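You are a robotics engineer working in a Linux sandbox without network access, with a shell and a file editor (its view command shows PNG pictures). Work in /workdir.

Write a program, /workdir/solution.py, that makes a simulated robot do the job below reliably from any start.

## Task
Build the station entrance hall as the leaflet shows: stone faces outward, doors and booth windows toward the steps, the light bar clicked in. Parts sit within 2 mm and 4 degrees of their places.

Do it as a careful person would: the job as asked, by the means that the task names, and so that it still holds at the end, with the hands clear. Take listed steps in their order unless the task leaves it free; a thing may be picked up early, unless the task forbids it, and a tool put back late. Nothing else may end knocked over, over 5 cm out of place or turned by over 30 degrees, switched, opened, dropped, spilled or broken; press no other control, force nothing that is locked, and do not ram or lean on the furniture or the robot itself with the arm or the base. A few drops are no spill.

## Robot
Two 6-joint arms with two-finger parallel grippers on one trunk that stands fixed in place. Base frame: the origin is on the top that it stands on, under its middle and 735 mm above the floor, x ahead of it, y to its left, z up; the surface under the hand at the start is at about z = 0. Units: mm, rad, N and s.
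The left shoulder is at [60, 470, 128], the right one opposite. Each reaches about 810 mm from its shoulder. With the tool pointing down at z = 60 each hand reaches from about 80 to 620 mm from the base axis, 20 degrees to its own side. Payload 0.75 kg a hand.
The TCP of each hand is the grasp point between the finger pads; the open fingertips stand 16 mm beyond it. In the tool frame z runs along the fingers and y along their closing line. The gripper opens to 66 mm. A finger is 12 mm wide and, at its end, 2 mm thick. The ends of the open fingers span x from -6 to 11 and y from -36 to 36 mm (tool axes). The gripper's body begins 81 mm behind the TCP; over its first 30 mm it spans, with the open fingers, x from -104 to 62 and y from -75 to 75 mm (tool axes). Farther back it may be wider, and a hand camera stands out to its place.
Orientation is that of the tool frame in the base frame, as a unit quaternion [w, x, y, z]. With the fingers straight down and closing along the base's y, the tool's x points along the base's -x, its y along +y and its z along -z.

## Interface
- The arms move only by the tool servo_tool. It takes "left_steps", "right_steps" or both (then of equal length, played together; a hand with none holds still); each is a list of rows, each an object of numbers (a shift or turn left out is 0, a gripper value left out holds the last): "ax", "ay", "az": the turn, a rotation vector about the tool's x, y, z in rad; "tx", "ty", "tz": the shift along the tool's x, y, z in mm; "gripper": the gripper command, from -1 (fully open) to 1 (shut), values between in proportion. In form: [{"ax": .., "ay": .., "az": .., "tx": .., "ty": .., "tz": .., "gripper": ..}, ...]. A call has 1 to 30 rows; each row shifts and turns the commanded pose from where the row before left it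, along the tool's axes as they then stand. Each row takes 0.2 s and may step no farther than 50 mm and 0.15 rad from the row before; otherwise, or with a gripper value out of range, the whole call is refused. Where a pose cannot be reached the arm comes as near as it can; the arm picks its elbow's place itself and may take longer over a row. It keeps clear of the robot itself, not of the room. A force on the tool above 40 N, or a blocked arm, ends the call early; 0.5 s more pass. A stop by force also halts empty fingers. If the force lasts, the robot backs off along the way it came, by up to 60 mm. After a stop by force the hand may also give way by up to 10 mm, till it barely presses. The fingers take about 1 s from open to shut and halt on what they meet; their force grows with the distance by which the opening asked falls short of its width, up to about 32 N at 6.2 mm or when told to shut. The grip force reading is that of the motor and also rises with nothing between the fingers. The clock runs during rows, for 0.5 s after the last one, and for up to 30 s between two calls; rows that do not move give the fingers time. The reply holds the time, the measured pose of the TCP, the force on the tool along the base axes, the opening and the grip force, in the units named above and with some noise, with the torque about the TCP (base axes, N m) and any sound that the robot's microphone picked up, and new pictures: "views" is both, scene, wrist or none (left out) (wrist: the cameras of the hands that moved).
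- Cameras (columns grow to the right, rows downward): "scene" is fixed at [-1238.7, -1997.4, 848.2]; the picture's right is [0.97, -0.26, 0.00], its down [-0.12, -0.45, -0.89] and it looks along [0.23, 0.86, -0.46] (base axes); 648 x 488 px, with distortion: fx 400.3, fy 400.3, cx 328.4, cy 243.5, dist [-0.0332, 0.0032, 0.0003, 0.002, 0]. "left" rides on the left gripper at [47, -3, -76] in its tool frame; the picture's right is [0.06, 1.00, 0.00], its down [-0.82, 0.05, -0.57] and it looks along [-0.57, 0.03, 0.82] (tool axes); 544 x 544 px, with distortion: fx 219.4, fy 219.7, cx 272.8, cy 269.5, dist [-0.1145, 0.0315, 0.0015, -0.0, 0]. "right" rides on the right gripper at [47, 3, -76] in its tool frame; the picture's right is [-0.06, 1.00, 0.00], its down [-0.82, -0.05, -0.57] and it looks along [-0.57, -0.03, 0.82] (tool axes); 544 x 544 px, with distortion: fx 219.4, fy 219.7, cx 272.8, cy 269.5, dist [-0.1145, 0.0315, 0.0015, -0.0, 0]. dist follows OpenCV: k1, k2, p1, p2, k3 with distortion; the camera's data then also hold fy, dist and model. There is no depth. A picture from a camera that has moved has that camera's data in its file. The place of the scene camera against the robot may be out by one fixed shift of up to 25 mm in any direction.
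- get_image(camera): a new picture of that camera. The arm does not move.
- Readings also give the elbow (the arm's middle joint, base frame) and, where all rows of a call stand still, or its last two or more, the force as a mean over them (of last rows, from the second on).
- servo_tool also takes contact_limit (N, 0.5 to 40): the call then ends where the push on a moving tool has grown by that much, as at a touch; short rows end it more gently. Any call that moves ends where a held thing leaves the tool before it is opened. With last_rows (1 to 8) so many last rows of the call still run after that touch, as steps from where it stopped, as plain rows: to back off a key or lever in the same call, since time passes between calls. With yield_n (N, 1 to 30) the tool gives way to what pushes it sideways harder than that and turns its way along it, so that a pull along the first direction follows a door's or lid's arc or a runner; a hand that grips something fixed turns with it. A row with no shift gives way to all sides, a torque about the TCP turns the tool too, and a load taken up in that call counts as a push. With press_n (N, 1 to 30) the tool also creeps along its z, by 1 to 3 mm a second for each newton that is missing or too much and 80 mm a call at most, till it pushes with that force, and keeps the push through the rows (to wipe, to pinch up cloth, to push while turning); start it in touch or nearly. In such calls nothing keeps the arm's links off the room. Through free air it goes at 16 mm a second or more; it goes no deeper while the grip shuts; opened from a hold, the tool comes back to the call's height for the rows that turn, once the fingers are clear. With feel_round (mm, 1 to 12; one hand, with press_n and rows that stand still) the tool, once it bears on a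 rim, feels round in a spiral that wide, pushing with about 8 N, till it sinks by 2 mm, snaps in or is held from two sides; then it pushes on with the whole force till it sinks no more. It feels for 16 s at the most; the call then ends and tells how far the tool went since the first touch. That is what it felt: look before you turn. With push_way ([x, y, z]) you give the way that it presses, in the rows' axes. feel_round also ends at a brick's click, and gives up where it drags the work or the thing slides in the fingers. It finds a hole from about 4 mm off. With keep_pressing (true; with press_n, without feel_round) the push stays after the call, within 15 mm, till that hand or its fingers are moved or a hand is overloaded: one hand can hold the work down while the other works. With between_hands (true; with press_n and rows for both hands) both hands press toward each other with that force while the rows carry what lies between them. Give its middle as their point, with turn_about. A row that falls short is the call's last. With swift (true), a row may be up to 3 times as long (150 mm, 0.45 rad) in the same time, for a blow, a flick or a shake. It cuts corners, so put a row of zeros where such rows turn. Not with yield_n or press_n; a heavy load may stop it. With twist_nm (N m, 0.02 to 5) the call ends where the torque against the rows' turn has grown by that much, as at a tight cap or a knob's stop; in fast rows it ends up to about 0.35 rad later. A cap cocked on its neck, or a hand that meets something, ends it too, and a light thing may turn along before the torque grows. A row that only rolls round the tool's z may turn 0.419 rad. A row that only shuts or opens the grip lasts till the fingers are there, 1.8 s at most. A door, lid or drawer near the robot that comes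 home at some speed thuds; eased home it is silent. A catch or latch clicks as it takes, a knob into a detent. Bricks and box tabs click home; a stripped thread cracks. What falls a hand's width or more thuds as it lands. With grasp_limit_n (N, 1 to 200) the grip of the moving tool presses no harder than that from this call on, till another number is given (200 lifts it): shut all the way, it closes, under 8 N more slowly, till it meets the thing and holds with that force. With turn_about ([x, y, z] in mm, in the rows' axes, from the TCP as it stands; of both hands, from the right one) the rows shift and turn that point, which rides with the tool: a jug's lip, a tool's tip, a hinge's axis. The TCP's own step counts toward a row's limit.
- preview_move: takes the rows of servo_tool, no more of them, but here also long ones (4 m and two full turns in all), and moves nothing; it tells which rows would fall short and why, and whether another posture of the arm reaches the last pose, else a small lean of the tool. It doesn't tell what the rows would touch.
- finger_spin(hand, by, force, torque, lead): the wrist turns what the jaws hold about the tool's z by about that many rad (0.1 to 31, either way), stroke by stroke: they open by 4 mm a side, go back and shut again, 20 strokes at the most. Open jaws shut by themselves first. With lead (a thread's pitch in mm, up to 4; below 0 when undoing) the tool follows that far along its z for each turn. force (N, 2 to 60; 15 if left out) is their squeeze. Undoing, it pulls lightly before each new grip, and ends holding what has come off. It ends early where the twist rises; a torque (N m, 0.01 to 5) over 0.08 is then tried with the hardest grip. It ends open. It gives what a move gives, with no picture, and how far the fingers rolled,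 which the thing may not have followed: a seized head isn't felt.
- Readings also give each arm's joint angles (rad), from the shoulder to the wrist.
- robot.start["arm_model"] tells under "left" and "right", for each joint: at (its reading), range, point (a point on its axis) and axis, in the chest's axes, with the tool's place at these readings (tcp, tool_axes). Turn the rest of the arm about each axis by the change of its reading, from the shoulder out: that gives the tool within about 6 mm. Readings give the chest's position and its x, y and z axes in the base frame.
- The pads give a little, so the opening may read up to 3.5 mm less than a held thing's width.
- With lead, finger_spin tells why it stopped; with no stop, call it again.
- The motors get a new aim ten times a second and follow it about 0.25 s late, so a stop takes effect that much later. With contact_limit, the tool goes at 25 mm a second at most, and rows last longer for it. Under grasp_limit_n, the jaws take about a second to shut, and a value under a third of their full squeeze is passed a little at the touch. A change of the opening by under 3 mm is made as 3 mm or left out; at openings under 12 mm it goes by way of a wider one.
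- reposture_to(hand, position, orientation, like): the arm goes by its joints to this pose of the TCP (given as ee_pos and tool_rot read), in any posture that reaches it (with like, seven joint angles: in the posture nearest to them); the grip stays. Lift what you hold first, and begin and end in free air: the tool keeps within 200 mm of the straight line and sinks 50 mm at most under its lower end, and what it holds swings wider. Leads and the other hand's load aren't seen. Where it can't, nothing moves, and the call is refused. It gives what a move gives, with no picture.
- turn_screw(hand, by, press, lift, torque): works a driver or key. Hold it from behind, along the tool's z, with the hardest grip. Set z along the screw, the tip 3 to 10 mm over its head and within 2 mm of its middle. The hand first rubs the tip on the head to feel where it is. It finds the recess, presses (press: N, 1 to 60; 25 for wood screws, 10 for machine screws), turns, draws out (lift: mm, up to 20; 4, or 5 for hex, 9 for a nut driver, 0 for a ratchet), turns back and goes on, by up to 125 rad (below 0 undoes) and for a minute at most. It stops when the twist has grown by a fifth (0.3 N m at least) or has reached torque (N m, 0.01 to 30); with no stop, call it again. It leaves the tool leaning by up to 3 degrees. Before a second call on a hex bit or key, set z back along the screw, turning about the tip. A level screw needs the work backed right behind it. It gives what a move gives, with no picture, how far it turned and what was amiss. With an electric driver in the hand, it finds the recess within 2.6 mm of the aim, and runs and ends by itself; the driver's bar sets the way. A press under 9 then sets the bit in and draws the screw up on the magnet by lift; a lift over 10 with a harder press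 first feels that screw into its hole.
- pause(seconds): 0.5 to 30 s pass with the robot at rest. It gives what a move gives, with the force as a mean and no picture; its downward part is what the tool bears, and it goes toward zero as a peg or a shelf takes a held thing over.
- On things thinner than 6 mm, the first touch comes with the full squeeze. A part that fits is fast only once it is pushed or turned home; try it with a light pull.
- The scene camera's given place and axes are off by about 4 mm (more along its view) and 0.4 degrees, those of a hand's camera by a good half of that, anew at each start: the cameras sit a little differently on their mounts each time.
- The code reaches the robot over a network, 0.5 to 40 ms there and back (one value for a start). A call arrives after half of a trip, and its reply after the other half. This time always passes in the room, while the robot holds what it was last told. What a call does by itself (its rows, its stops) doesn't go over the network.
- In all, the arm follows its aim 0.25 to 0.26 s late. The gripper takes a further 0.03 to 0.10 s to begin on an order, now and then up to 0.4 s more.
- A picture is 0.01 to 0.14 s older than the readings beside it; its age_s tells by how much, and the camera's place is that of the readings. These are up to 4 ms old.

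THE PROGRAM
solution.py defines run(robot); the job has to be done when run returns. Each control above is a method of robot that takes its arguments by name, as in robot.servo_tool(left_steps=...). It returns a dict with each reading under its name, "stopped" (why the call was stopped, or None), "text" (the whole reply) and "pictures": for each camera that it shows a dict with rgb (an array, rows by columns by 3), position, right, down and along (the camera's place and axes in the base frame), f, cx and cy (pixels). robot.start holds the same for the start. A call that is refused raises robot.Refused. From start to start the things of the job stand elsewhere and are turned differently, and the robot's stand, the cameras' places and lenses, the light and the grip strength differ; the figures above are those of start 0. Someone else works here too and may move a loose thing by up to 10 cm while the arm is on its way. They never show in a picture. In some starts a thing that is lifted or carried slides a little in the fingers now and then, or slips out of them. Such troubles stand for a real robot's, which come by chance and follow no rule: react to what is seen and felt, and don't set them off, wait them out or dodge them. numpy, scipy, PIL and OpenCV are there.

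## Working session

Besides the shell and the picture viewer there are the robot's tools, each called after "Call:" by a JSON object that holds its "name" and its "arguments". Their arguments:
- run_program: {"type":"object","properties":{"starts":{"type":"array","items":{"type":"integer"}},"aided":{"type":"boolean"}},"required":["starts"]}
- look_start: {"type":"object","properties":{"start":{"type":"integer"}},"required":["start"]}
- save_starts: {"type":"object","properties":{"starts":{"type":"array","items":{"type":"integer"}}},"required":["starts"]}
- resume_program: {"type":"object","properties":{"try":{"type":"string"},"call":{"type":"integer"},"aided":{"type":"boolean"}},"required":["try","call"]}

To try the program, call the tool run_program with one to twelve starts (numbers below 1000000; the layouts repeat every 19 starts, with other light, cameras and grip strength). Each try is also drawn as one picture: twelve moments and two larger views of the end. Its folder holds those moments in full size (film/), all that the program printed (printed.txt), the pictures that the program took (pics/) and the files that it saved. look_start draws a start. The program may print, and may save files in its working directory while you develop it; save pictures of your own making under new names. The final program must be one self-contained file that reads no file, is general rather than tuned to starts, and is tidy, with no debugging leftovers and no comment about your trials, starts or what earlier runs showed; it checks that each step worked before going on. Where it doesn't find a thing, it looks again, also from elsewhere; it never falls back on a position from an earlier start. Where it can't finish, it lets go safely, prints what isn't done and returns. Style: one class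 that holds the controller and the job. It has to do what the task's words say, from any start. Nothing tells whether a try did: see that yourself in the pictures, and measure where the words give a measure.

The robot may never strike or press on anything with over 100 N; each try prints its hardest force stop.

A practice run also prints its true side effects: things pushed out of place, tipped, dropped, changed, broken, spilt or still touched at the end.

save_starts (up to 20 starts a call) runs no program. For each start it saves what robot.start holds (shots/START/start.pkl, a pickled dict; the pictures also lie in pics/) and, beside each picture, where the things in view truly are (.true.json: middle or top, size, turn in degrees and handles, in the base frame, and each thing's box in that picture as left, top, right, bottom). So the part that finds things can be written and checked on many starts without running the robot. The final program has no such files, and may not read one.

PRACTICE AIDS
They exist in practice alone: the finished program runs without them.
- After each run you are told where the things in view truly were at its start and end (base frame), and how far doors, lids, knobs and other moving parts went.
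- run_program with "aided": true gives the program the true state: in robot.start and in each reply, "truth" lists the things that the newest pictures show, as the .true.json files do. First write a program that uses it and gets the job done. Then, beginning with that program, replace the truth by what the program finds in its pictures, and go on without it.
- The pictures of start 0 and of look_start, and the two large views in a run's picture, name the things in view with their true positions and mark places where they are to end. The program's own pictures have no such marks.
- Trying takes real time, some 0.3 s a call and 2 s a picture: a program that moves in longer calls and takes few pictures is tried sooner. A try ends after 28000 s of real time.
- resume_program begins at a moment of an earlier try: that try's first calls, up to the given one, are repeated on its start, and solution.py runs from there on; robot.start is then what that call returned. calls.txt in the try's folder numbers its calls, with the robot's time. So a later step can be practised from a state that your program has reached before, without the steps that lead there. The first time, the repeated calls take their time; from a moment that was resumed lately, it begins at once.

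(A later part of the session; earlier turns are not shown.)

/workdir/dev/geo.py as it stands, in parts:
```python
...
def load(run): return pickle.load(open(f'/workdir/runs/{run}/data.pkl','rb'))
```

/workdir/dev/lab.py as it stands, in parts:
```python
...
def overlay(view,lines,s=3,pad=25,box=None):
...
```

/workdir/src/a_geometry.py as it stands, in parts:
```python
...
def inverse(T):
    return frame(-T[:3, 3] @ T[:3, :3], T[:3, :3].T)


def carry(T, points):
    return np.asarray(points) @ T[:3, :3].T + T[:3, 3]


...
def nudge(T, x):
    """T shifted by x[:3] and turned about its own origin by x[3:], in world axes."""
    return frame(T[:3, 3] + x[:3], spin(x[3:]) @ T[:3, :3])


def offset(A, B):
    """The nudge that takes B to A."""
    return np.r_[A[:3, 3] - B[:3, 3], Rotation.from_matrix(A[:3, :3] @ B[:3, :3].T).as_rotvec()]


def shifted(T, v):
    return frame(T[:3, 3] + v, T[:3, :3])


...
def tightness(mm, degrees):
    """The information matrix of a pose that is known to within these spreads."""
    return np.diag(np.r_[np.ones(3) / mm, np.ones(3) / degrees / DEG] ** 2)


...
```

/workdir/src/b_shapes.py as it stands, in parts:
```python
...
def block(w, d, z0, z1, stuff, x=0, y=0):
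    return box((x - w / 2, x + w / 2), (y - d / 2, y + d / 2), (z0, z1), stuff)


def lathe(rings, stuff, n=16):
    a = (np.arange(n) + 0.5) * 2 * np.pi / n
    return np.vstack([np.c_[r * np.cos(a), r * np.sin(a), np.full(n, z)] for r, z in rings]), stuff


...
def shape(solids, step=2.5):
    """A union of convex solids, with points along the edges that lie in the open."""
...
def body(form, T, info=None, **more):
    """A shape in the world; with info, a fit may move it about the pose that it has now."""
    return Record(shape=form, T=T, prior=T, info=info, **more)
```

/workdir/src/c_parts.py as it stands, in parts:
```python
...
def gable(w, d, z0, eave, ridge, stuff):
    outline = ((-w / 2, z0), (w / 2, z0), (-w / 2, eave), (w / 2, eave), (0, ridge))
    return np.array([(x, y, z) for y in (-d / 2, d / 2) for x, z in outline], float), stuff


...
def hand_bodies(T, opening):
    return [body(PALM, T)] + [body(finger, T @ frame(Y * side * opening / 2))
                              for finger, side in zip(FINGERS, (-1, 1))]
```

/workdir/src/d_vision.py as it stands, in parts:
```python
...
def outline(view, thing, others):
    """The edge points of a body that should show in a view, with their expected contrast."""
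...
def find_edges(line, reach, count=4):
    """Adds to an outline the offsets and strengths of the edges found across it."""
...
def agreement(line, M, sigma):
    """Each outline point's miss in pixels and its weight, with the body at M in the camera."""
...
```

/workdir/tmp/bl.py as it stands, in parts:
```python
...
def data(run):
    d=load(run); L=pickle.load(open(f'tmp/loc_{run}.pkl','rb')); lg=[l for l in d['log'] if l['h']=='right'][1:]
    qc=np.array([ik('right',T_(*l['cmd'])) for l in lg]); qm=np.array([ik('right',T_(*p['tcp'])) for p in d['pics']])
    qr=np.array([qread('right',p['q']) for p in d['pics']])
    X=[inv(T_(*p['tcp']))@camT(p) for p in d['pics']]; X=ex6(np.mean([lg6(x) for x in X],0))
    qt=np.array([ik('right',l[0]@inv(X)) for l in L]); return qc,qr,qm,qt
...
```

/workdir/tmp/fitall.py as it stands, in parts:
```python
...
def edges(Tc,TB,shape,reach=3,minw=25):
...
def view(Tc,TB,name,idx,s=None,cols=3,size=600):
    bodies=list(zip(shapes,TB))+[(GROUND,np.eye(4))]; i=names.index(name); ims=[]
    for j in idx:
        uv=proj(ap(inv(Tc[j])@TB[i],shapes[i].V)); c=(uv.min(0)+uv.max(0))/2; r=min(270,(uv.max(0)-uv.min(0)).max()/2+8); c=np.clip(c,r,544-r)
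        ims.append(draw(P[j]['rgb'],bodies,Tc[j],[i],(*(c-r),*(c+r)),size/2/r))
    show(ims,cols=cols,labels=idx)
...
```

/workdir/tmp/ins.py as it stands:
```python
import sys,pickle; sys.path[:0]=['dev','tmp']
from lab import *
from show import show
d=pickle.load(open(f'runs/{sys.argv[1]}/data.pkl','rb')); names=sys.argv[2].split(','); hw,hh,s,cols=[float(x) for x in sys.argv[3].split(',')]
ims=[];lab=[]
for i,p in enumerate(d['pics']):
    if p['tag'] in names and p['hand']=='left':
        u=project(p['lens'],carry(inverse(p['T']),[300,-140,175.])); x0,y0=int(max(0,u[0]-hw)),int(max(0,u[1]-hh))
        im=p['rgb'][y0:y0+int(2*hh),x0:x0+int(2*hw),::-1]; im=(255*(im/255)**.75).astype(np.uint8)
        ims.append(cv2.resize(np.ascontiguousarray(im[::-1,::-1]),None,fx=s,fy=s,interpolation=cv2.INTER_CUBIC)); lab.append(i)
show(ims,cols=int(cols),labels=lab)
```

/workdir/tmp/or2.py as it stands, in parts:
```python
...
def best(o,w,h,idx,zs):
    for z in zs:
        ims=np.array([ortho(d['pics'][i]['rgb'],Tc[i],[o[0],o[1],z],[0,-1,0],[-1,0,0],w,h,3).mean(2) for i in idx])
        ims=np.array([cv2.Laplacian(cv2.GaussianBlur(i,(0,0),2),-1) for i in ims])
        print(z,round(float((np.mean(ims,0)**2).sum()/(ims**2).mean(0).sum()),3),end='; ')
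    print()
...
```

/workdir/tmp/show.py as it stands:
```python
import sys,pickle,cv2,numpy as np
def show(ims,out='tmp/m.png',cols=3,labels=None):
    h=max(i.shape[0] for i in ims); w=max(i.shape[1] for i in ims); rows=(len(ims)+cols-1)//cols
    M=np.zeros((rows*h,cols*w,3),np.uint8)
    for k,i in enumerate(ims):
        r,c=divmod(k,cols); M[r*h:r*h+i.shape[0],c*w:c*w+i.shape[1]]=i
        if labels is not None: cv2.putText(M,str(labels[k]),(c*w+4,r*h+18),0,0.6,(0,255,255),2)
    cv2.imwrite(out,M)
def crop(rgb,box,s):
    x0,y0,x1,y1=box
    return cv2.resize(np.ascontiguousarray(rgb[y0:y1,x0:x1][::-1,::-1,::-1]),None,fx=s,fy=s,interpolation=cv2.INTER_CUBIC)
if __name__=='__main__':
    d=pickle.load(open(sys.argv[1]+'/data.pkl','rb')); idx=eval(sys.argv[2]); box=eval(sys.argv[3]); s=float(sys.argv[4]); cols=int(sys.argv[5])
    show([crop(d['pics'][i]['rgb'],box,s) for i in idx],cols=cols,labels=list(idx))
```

View /workdir/tmp/m1.png

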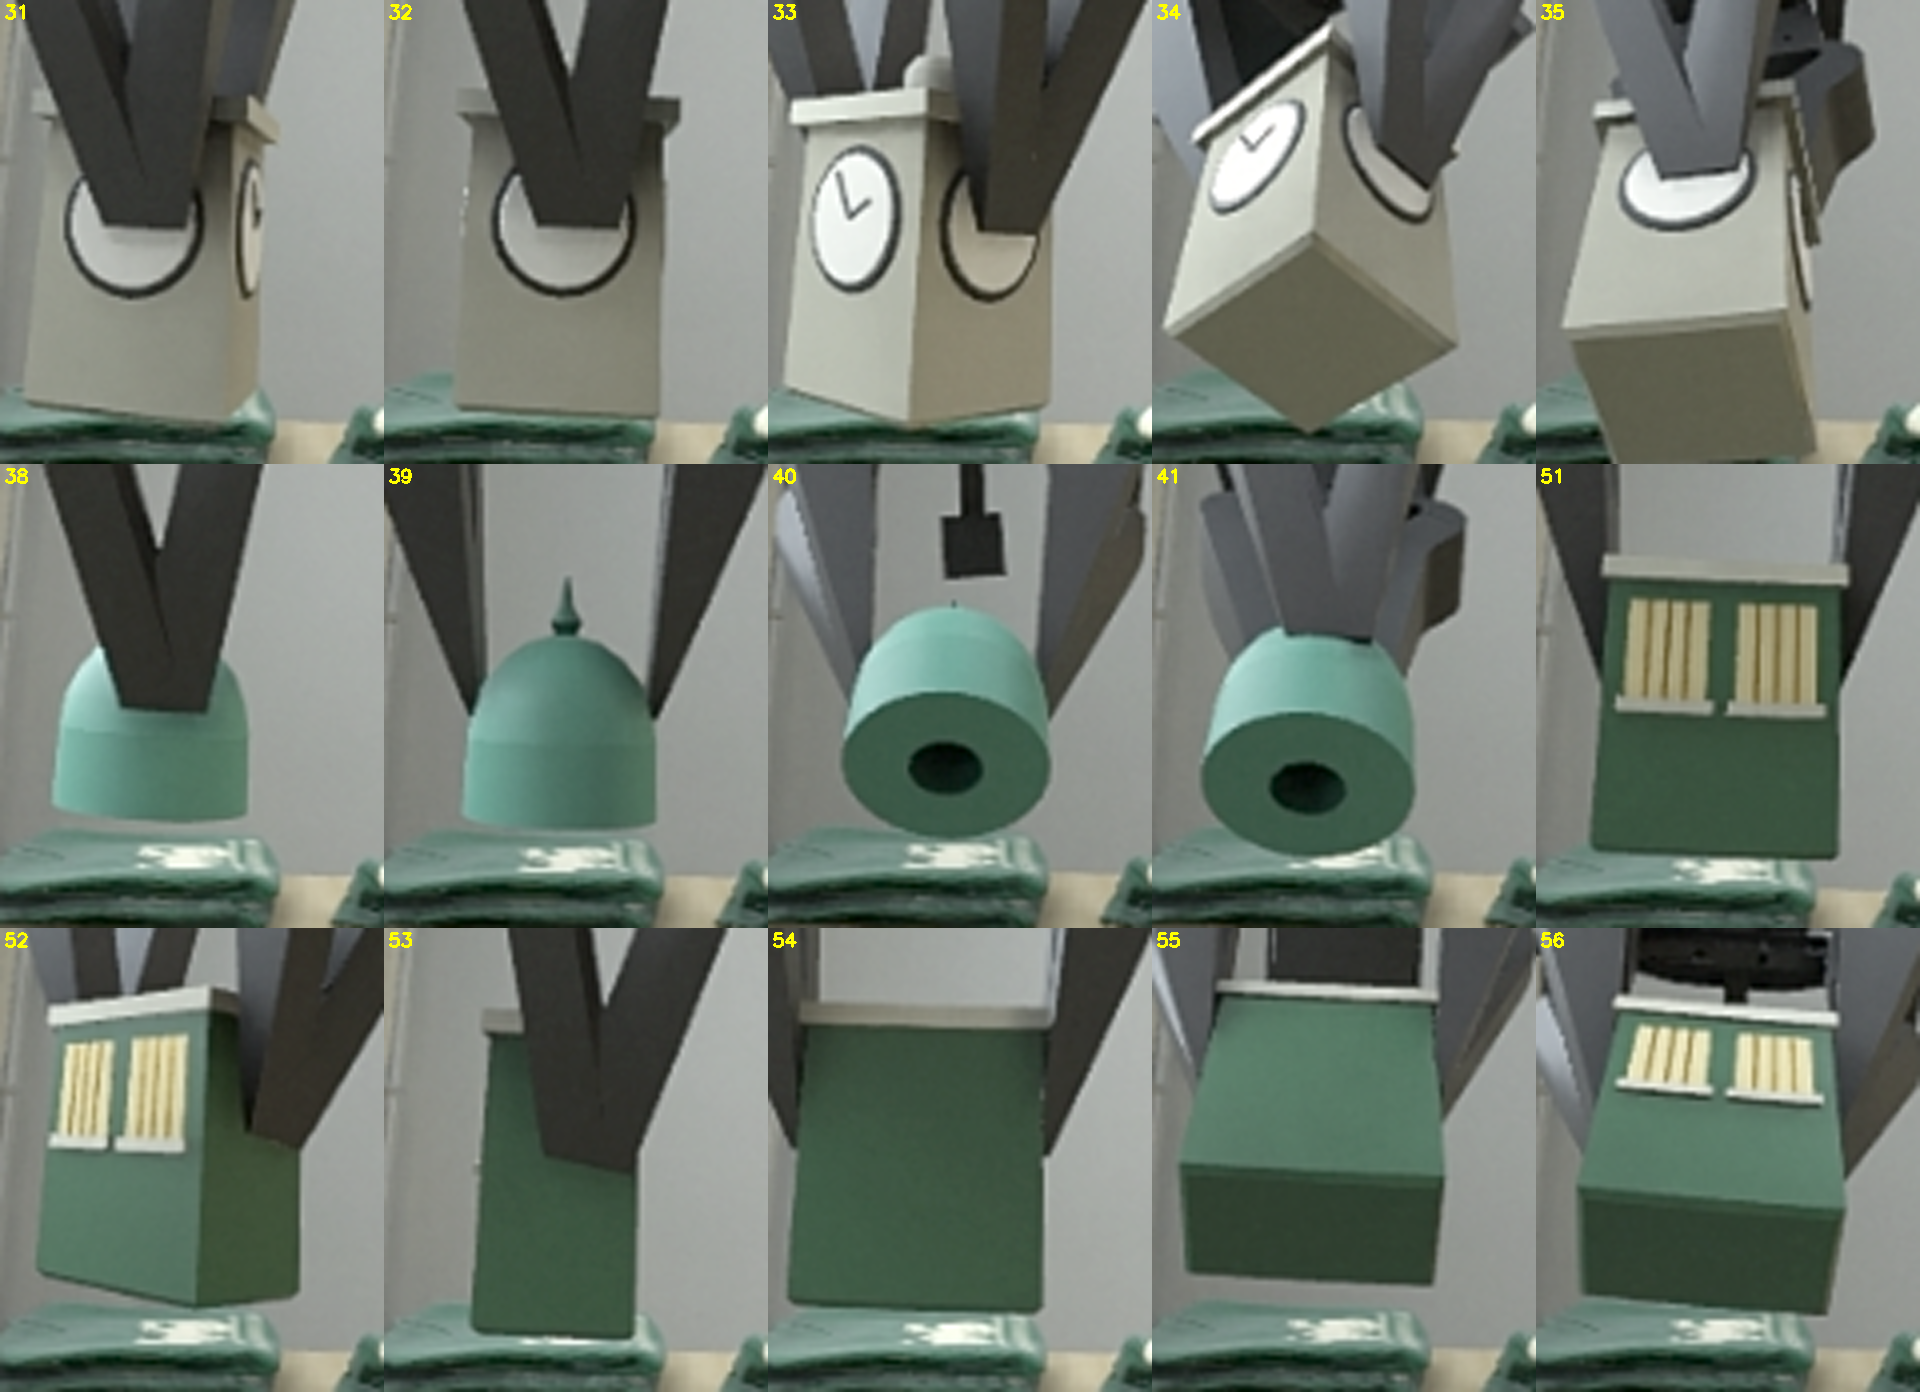

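View /workdir/tmp/m2.png

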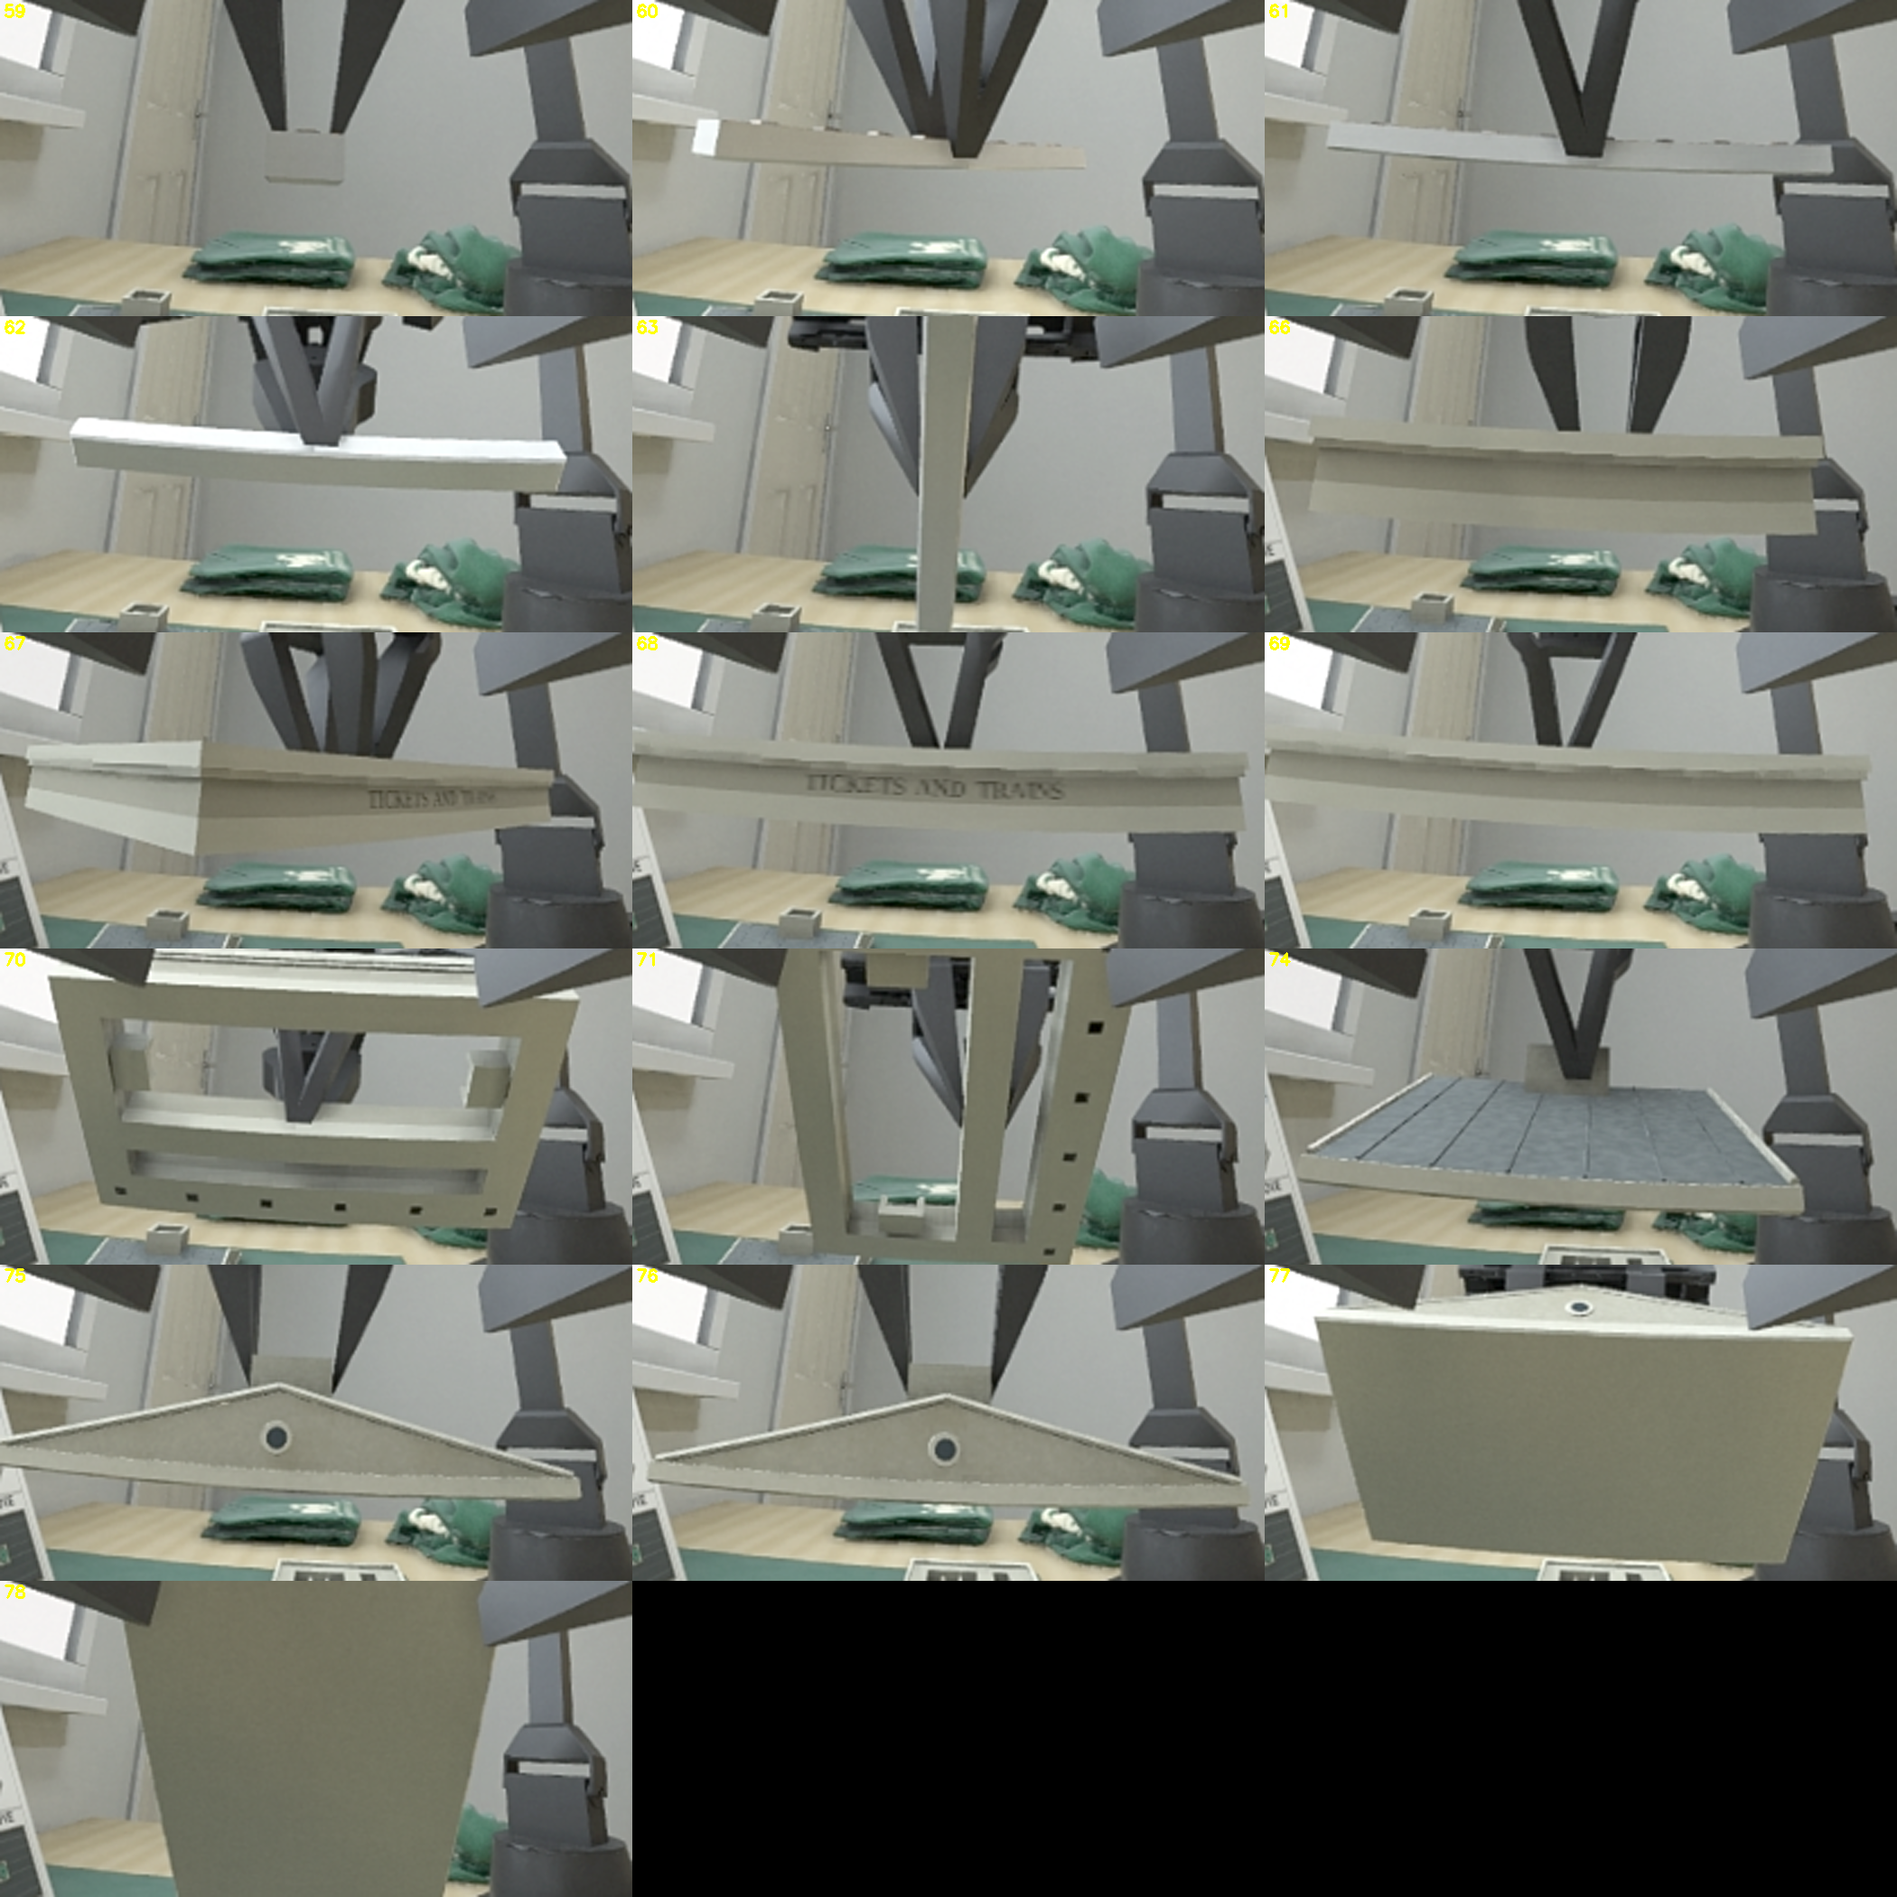

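View /workdir/tmp/m.png

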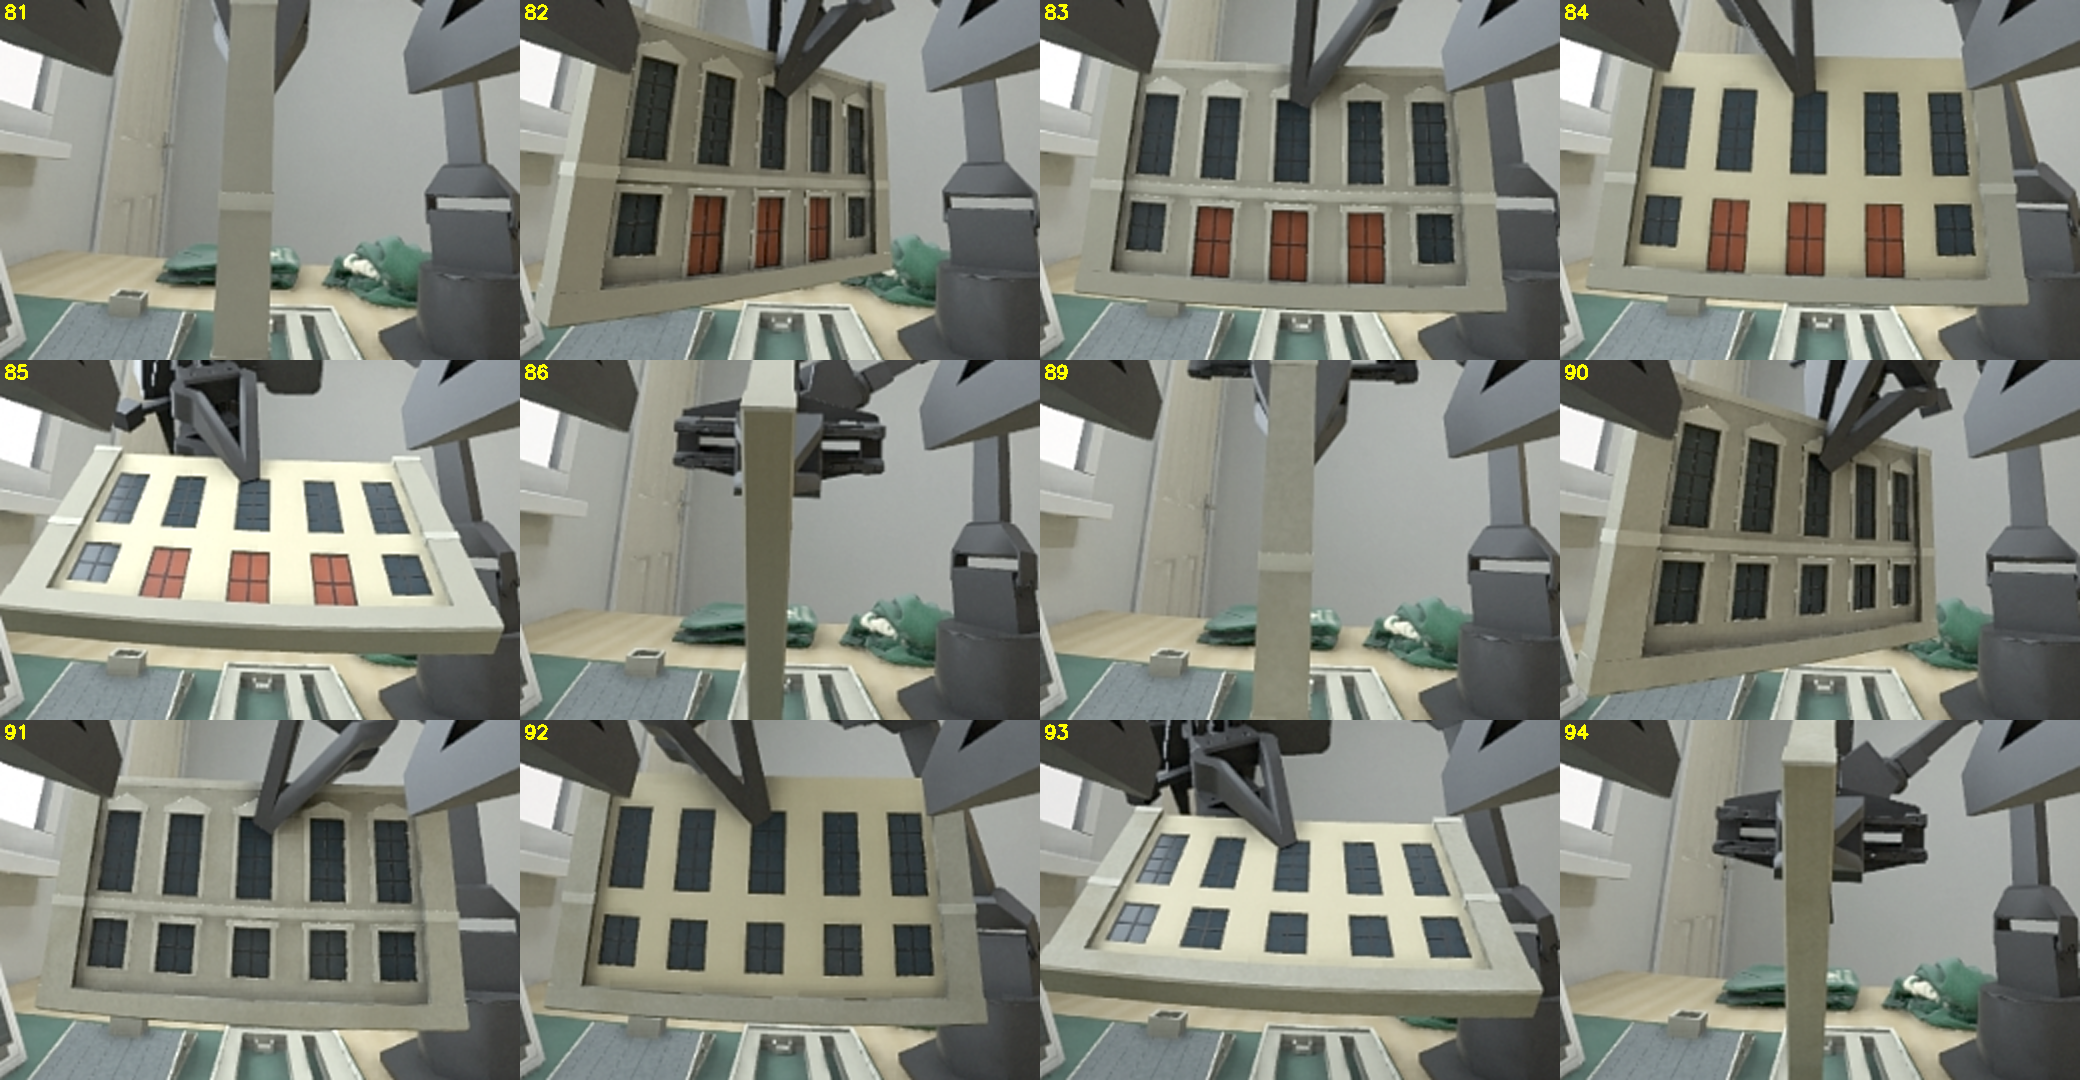

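```bash
cd /workdir
cat > tmp/pfit.py <<'E'
import sys,pickle; sys.path[:0]=['dev','tmp']
from lab import *
from show import show
def lathe16(r,m,n=16): return lathe(r,m,n)
def m_side(p): return [block(p.L,p.D,.5,p.foot,STONE),block(p.L,p.t,p.foot,p.H,CREAM),block(p.ww,p.t+.1,p.a0,p.a1,GLASS),block(p.ww,p.t+.1,p.b0,p.b1,GLASS),
   box((-p.L/2,p.L/2),(-p.t/2-p.c,0),(p.c0,p.H),STONE),box((-p.L/2,p.L/2),(-p.t/2-p.c2,0),(p.d0,p.d1),STONE)]
def m_wall(p,door=False):
    S=[block(p.L,p.D,.5,p.foot,STONE),block(p.L-20,p.t,p.foot,p.H,CREAM)]+[block(p.pier,p.D,p.foot,p.H,STONE,x=s*(p.L-p.pier)/2) for s in(-1,1)]
    for k in range(-2,3):
        S+=[block(p.ww,p.t+.1,p.b0,p.b1,GLASS,x=k*p.dx),block(p.ww,p.t+.1,p.foot,p.a1,RED,x=k*p.dx) if door and abs(k)<2 else block(p.ww,p.t+.1,p.a0,p.a1,GLASS,x=k*p.dx)]
    return S+[box((-p.L/2+5,p.L/2-5),(-p.t/2-p.c,0),(p.c0,p.H),STONE)]
def m_column(p): return [block(p.L,p.L,.5,p.foot,SAND),lathe([(p.r3,p.foot),(p.r3,p.z3)],SAND),lathe([(p.r0,p.z3),(p.rm,42),(p.r1,93)],SAND),lathe([(p.r1,93),(p.r2,p.c0)],SAND),block(p.cap,p.cap,p.c0,p.H,SAND),lathe([(p.pr,p.H),(p.pr,103),(p.pr2,p.top)],BROWN,8)]
def m_turret(p): return [block(p.L,p.L,.5,p.c0,STONE),block(p.cap,p.cap,p.c0,p.H,WHITE),lathe([(p.pr,p.H),(p.pr,p.top-1.5),(p.pr-1.5,p.top)],STONE,12)]+[(np.array([((p.r*np.cos(a),s*(p.L/2+.3),p.zc+p.r*np.sin(a)))[::1] for a in np.arange(16)*np.pi/8 for s in(-1,1)])[:,o],DARK) for o in([0,1,2],[1,0,2])]
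def m_dome(p): return [lathe([(p.r,0),(p.r,p.z0)]+[(p.r*np.cos(a),p.z0+p.h*np.sin(a)) for a in(.35,.7,1.05,1.4)],TEAL,24),lathe([(p.fr,p.z0+p.h),(.3,p.top)],TEAL,6)]
def m_booth(p): return [block(p.L,p.D,.5,p.c0,GREEN),block(p.L2,p.D2,p.c0,p.H,WHITE)]+[block(p.ww,1,p.a0,p.a1,SAND,x=s*p.dx,y=-p.D/2+.3) for s in(-1,1)]
def m_bar(p): return [block(p.L,p.D,.3,p.H,WHITE)]
def m_frame(p): 
    R=lambda w,d,z0,z1,m,x0,ys:[box((-w/2,-x0),(-d/2,d/2),(z0,z1),m),box((x0,w/2),(-d/2,d/2),(z0,z1),m)]+[box((-x0,x0),y,(z0,z1),m) for y in zip([-d/2]+ys[1::2],ys[::2]+[d/2])]
    return R(p.L2,p.D2,p.c0,p.H,WHITE,p.Li/2,[-p.Di/2,p.Di/2])+R(p.L,p.D,0,p.deck,STONE,p.xo,[p.y0,p.y1,p.y2,p.y3])+[block(p.hole,p.hole,-.05,2,DARK,x=(k-2.5)*p.dx,y=p.hy) for k in range(6)]
def m_roof(p): return [gable(p.L,p.D,0,p.eave,p.ridge,SLATE),block(p.S,p.S,20,p.floor,STONE)]+[box(x,y,(p.floor,p.H),STONE) for a,b in[(p.S/2,p.Si/2)] for x,y in(((-a,-b),(-a,a)),((b,a),(-a,a)),((-b,b),(-a,-b)),((-b,b),(b,a)))]
F=lambda v:(v,.15)
wall=dict(L=F(174),D=F(14),H=F(100),foot=10,t=6,ww=15,a0=20,a1=40,b0=51,b1=86,c=1.2,c0=96,pier=14,dx=29.2)
M=dict(side=(m_side,dict(L=F(46),D=F(12),H=F(100),foot=10,t=6,ww=15,a0=20,a1=40,b0=51,b1=86,c=1.2,c0=96,c2=1,d0=43,d1=46.5)),
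 window=(m_wall,wall),door=(lambda p:m_wall(p,True),wall),
 column=(m_column,dict(L=F(16),H=F(100),top=F(106),foot=11,r3=7.4,z3=14,r0=6.2,rm=6.1,r1=5.3,r2=6.8,c0=97,cap=14.5,pr=2,pr2=1)),
 turret=(m_turret,dict(L=F(24),cap=F(28),top=F(44),c0=34,H=37,pr=4,r=8.5,zc=22)),
 dome=(m_dome,dict(r=F(12),top=F(30),z0=11,h=12,fr=1.5)),
 booth=(m_booth,dict(L=F(30),D=F(18),L2=F(32),D2=F(20),H=F(36),c0=34,ww=10,a0=18,a1=31,dx=6.8)),
 bar=(m_bar,dict(L=F(140),D=12,H=8)),
 frame=(m_frame,dict(L2=F(187),D2=F(125),H=F(22),c0=16,Li=180,Di=118,L=178,D=115,deck=17.7,xo=73.3,y0=-37.7,y1=-22.4,y2=-6,y3=43,hole=5,dx=F(32.12),hy=-48.3)),
 roof=(m_roof,dict(L=F(179),D=F(117),H=F(44),eave=6,ridge=31,S=32,Si=25,floor=39)))
def build(fn,names,x):
    S=fn(Record(**dict(zip(names,x)))); return S,np.vstack([c for c,_ in S])
def bary(S,s):
    o=0;E=[]
    for c,_ in S:
        h=ConvexHull(c); E+=[(o+t[i],o+t[(i+1)%3]) for t in h.simplices for i in range(3)]; o+=len(c)
    E=np.unique(np.sort(E,1),axis=0); A,B=s.corners[E[:,0]],s.corners[E[:,1]]; D=B-A
    t=np.clip(((s.points[:,None]-A)*D).sum(2)/(D*D).sum(1),0,1); d=np.linalg.norm(A+t[...,None]*D-s.points[:,None],axis=2)+1-np.abs(s.along@D.T)/np.linalg.norm(D,axis=1); k=d.argmin(1)
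    return E[k],t[np.arange(len(k)),k]
def views_of(name,run='013_start10'):
    d=pickle.load(open(f'runs/{run}/data.pkl','rb')); out=[]
    for i,p in enumerate(d['pics']):
        if p['tag']==name:
            v=Record(n=i,image=p['rgb'].astype(np.float32),lens=p['lens'],T=p['T'],info=None,screens=[b for T,o in zip(p['tools'],p['openings']) for b in hand_bodies(T,o)])
            out.append((v,p['tools'][0]@p['inhand']))
    return out
def pfit(name,V,out=None,grid=True):
    fn,P=M[name]; names=list(P); x0=np.array([v[0] if isinstance(v,tuple) else v for v in P.values()],float); sd=np.array([v[1] if isinstance(v,tuple) else 1.5 for v in P.values()]); x=x0.copy()
    S,_=build(fn,names,x); s=shape(S,1.5); B=[body(s,T,tightness(5,4)) for v,T in V]
    def lines(reach):
        L=[]
        for (v,_),b in zip(V,B):
            l=outline(v,b,[]); l.contrast*=0; L.append(find_edges(l,reach,6 if reach>8 else 3))
        return L
    if grid:
      for l in lines(16):
        Mx=inverse(l.view.T)@l.thing.T; best=max((agreement(l,shifted(Mx,(a,c,0)),1.5)[1].sum(),a,c) for a in np.arange(-8,8.1,1) for c in np.arange(-8,8.1,1))
        l.thing.T=l.view.T@shifted(Mx,(*best[1:],0))
    for it,(reach,sg) in enumerate([(6,3),(6,2.5),(5,2),(4,1.5),(4,1.2),(3,1),(3,.8),(3,.7),(3,.6),(3,.6)]):
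        S,C=build(fn,names,x); s=shape(S,1.5); E,t=bary(S,s); dC=np.array([(build(fn,names,x+e*.01)[1]-C)/.01 for e in np.eye(len(x))]); dP=dC[:,E[:,0]]*(1-t)[:,None]+dC[:,E[:,1]]*t[:,None]
        for b in B: b.shape=s
        n=len(x); N=n+6*len(B); H=np.zeros((N,N)); g=np.zeros(N); w0=1/sd**2*(1e4 if it<2 else 1); H[:n,:n]=np.diag(w0); g[:n]=(x0-x)*w0; L=lines(reach)
        for i,l in enumerate(L):
            b=l.thing; sl=slice(n+6*i,n+6*i+6); H[sl,sl]+=b.info; g[sl]+=b.info@offset(b.prior,b.T)
            l.miss,l.weight=agreement(l,inverse(l.view.T)@b.T,sg); G=l.gain@l.view.T[:3,:3].T; J=np.zeros((len(G),N))
            J[:,sl]=np.c_[G,np.cross(carry(b.T,l.points)-b.T[:3,3],G)]; J[:,:n]=np.einsum('pnk,nk->np',dP[:,l.index],G@b.T[:3,:3]); W=J.T*l.weight/.5; H+=W@J; g+=W@l.miss
        st=np.linalg.solve(H,g); x+=st[:n]
        for i,b in enumerate(B): b.T=nudge(b.T,st[n+6*i:n+6*i+6])
    e=np.sqrt(np.diag(np.linalg.inv(H)))[:n]
    print(name,' '.join('%s=%.1f%s'%(k,v,'?' if q>.4 else '') for k,v,q in zip(names,x,e)),'| shares',np.round([l.weight.mean() for l in L],2))
    return [(l.view,l.thing.T) for l in L],[overlay(l.view,[l],2,10) for l in L]
if __name__=='__main__':
    for name in sys.argv[1:] or M:
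        V,ims=pfit(name,views_of(name)); show(ims,'tmp/p_%s.png'%name,cols=4); pickle.dump([(v.n,T) for v,T in V],open(f'tmp/p_{name}.pkl','wb'))
E
time python tmp/pfit.py; python - <<'E'
import pickle
d=pickle.load(open('/workdir/runs/013_start10/data.pkl','rb'))
S={}
for l in d['log']:
    for t in l['rep'].get('truth',[]): S.setdefault(t['name'],t['size'])
print(S)
E
```

```text
side L=46.1 D=12.3 H=100.0 foot=8.8 t=5.5 ww=16.2 a0=16.8 a1=36.8 b0=47.7 b1=84.3 c=0.8 c0=96.1 c2=0.2 d0=40.7 d1=44.8 | shares [0.71 0.78 0.82 0.84 0.78 0.88 0.79]
window L=173.8 D=13.9 H=100.4 foot=9.0 t=6.2 ww=16.5 a0=17.2 a1=37.2 b0=48.0 b1=84.5 c=0.9 c0=96.5 pier=13.5 dx=30.7 | shares [0.63 0.64 0.8  0.8  0.75 0.82 0.83]
door L=173.8 D=13.8 H=100.5 foot=9.2 t=5.8 ww=16.1 a0=17.2 a1=37.2 b0=48.1 b1=84.6 c=0.9 c0=96.7 pier=13.5 dx=30.6 | shares [0.74 0.65 0.8  0.79 0.76 0.85 0.84]
column L=16.1 H=99.8 top=106.2 foot=10.7 r3=6.8 z3=12.3? r0=6.3 rm=6.2 r1=5.6 r2=7.7 c0=97.1 cap=15.8 pr=2.2 pr2=1.1 | shares [0.82 0.82 0.78 0.81 0.78 0.74]
turret L=23.9 cap=28.1 top=44.1 c0=33.5 H=36.3 pr=3.9 r=8.5 zc=21.2 | shares [0.72 0.76 0.78 0.86 0.83 0.83]
dome r=12.1 top=30.0 z0=10.5? h=12.3? fr=2.3 | shares [0.77 0.72 0.78 0.86 0.9 ]
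booth L=30.6 D=18.6 L2=32.0 D2=20.0 H=35.2 c0=35.1 ww=10.3 a0=17.6 a1=31.6 dx=7.3 | shares [0.8  0.88 0.82 0.89 0.9  0.86 0.87]
bar L=140.0 D=12.3 H=8.1 | shares [0.87 0.65 0.63 0.82 0.83 0.8 ]
frame L2=186.8 D2=125.2 H=22.0 c0=17.1 Li=182.0 Di=117.3 L=181.5 D=120.2 deck=17.1 xo=73.7 y0=-38.0 y1=-22.0 y2=-5.9 y3=43.9 hole=5.4 dx=31.9 hy=-49.1 | shares [0.7  0.7  0.76 0.6  0.62 0.75 0.8 ]
roof L=179.1 D=117.0 H=43.9 eave=5.4 ridge=29.4 S=31.7 Si=24.9 floor=37.2 | shares [0.87 0.83 0.89 0.88 0.89 0.83]
{'window wall': [174.0, 14.0, 100.0], 'door wall': [174.0, 14.0, 100.0], 'short side wall': [46.0, 12.0, 100.0], 'double bench': [36.0, 14.0, 17.0], 'ticket booth': [32.0, 20.0, 36.0], 'column': [16.0, 16.0, 106.0], 'ceiling frame': [187.0, 125.0, 22.0], 'gabled roof': [179.0, 117.0, 44.0], 'clock turret': [28.0, 28.0, 44.0], 'dome': [24.0, 24.0, 30.0], 'light bar': [147.0, 13.0, 8.0]}
real	0m14.079s
user	0m25.371s
sys	0m0.200s
```

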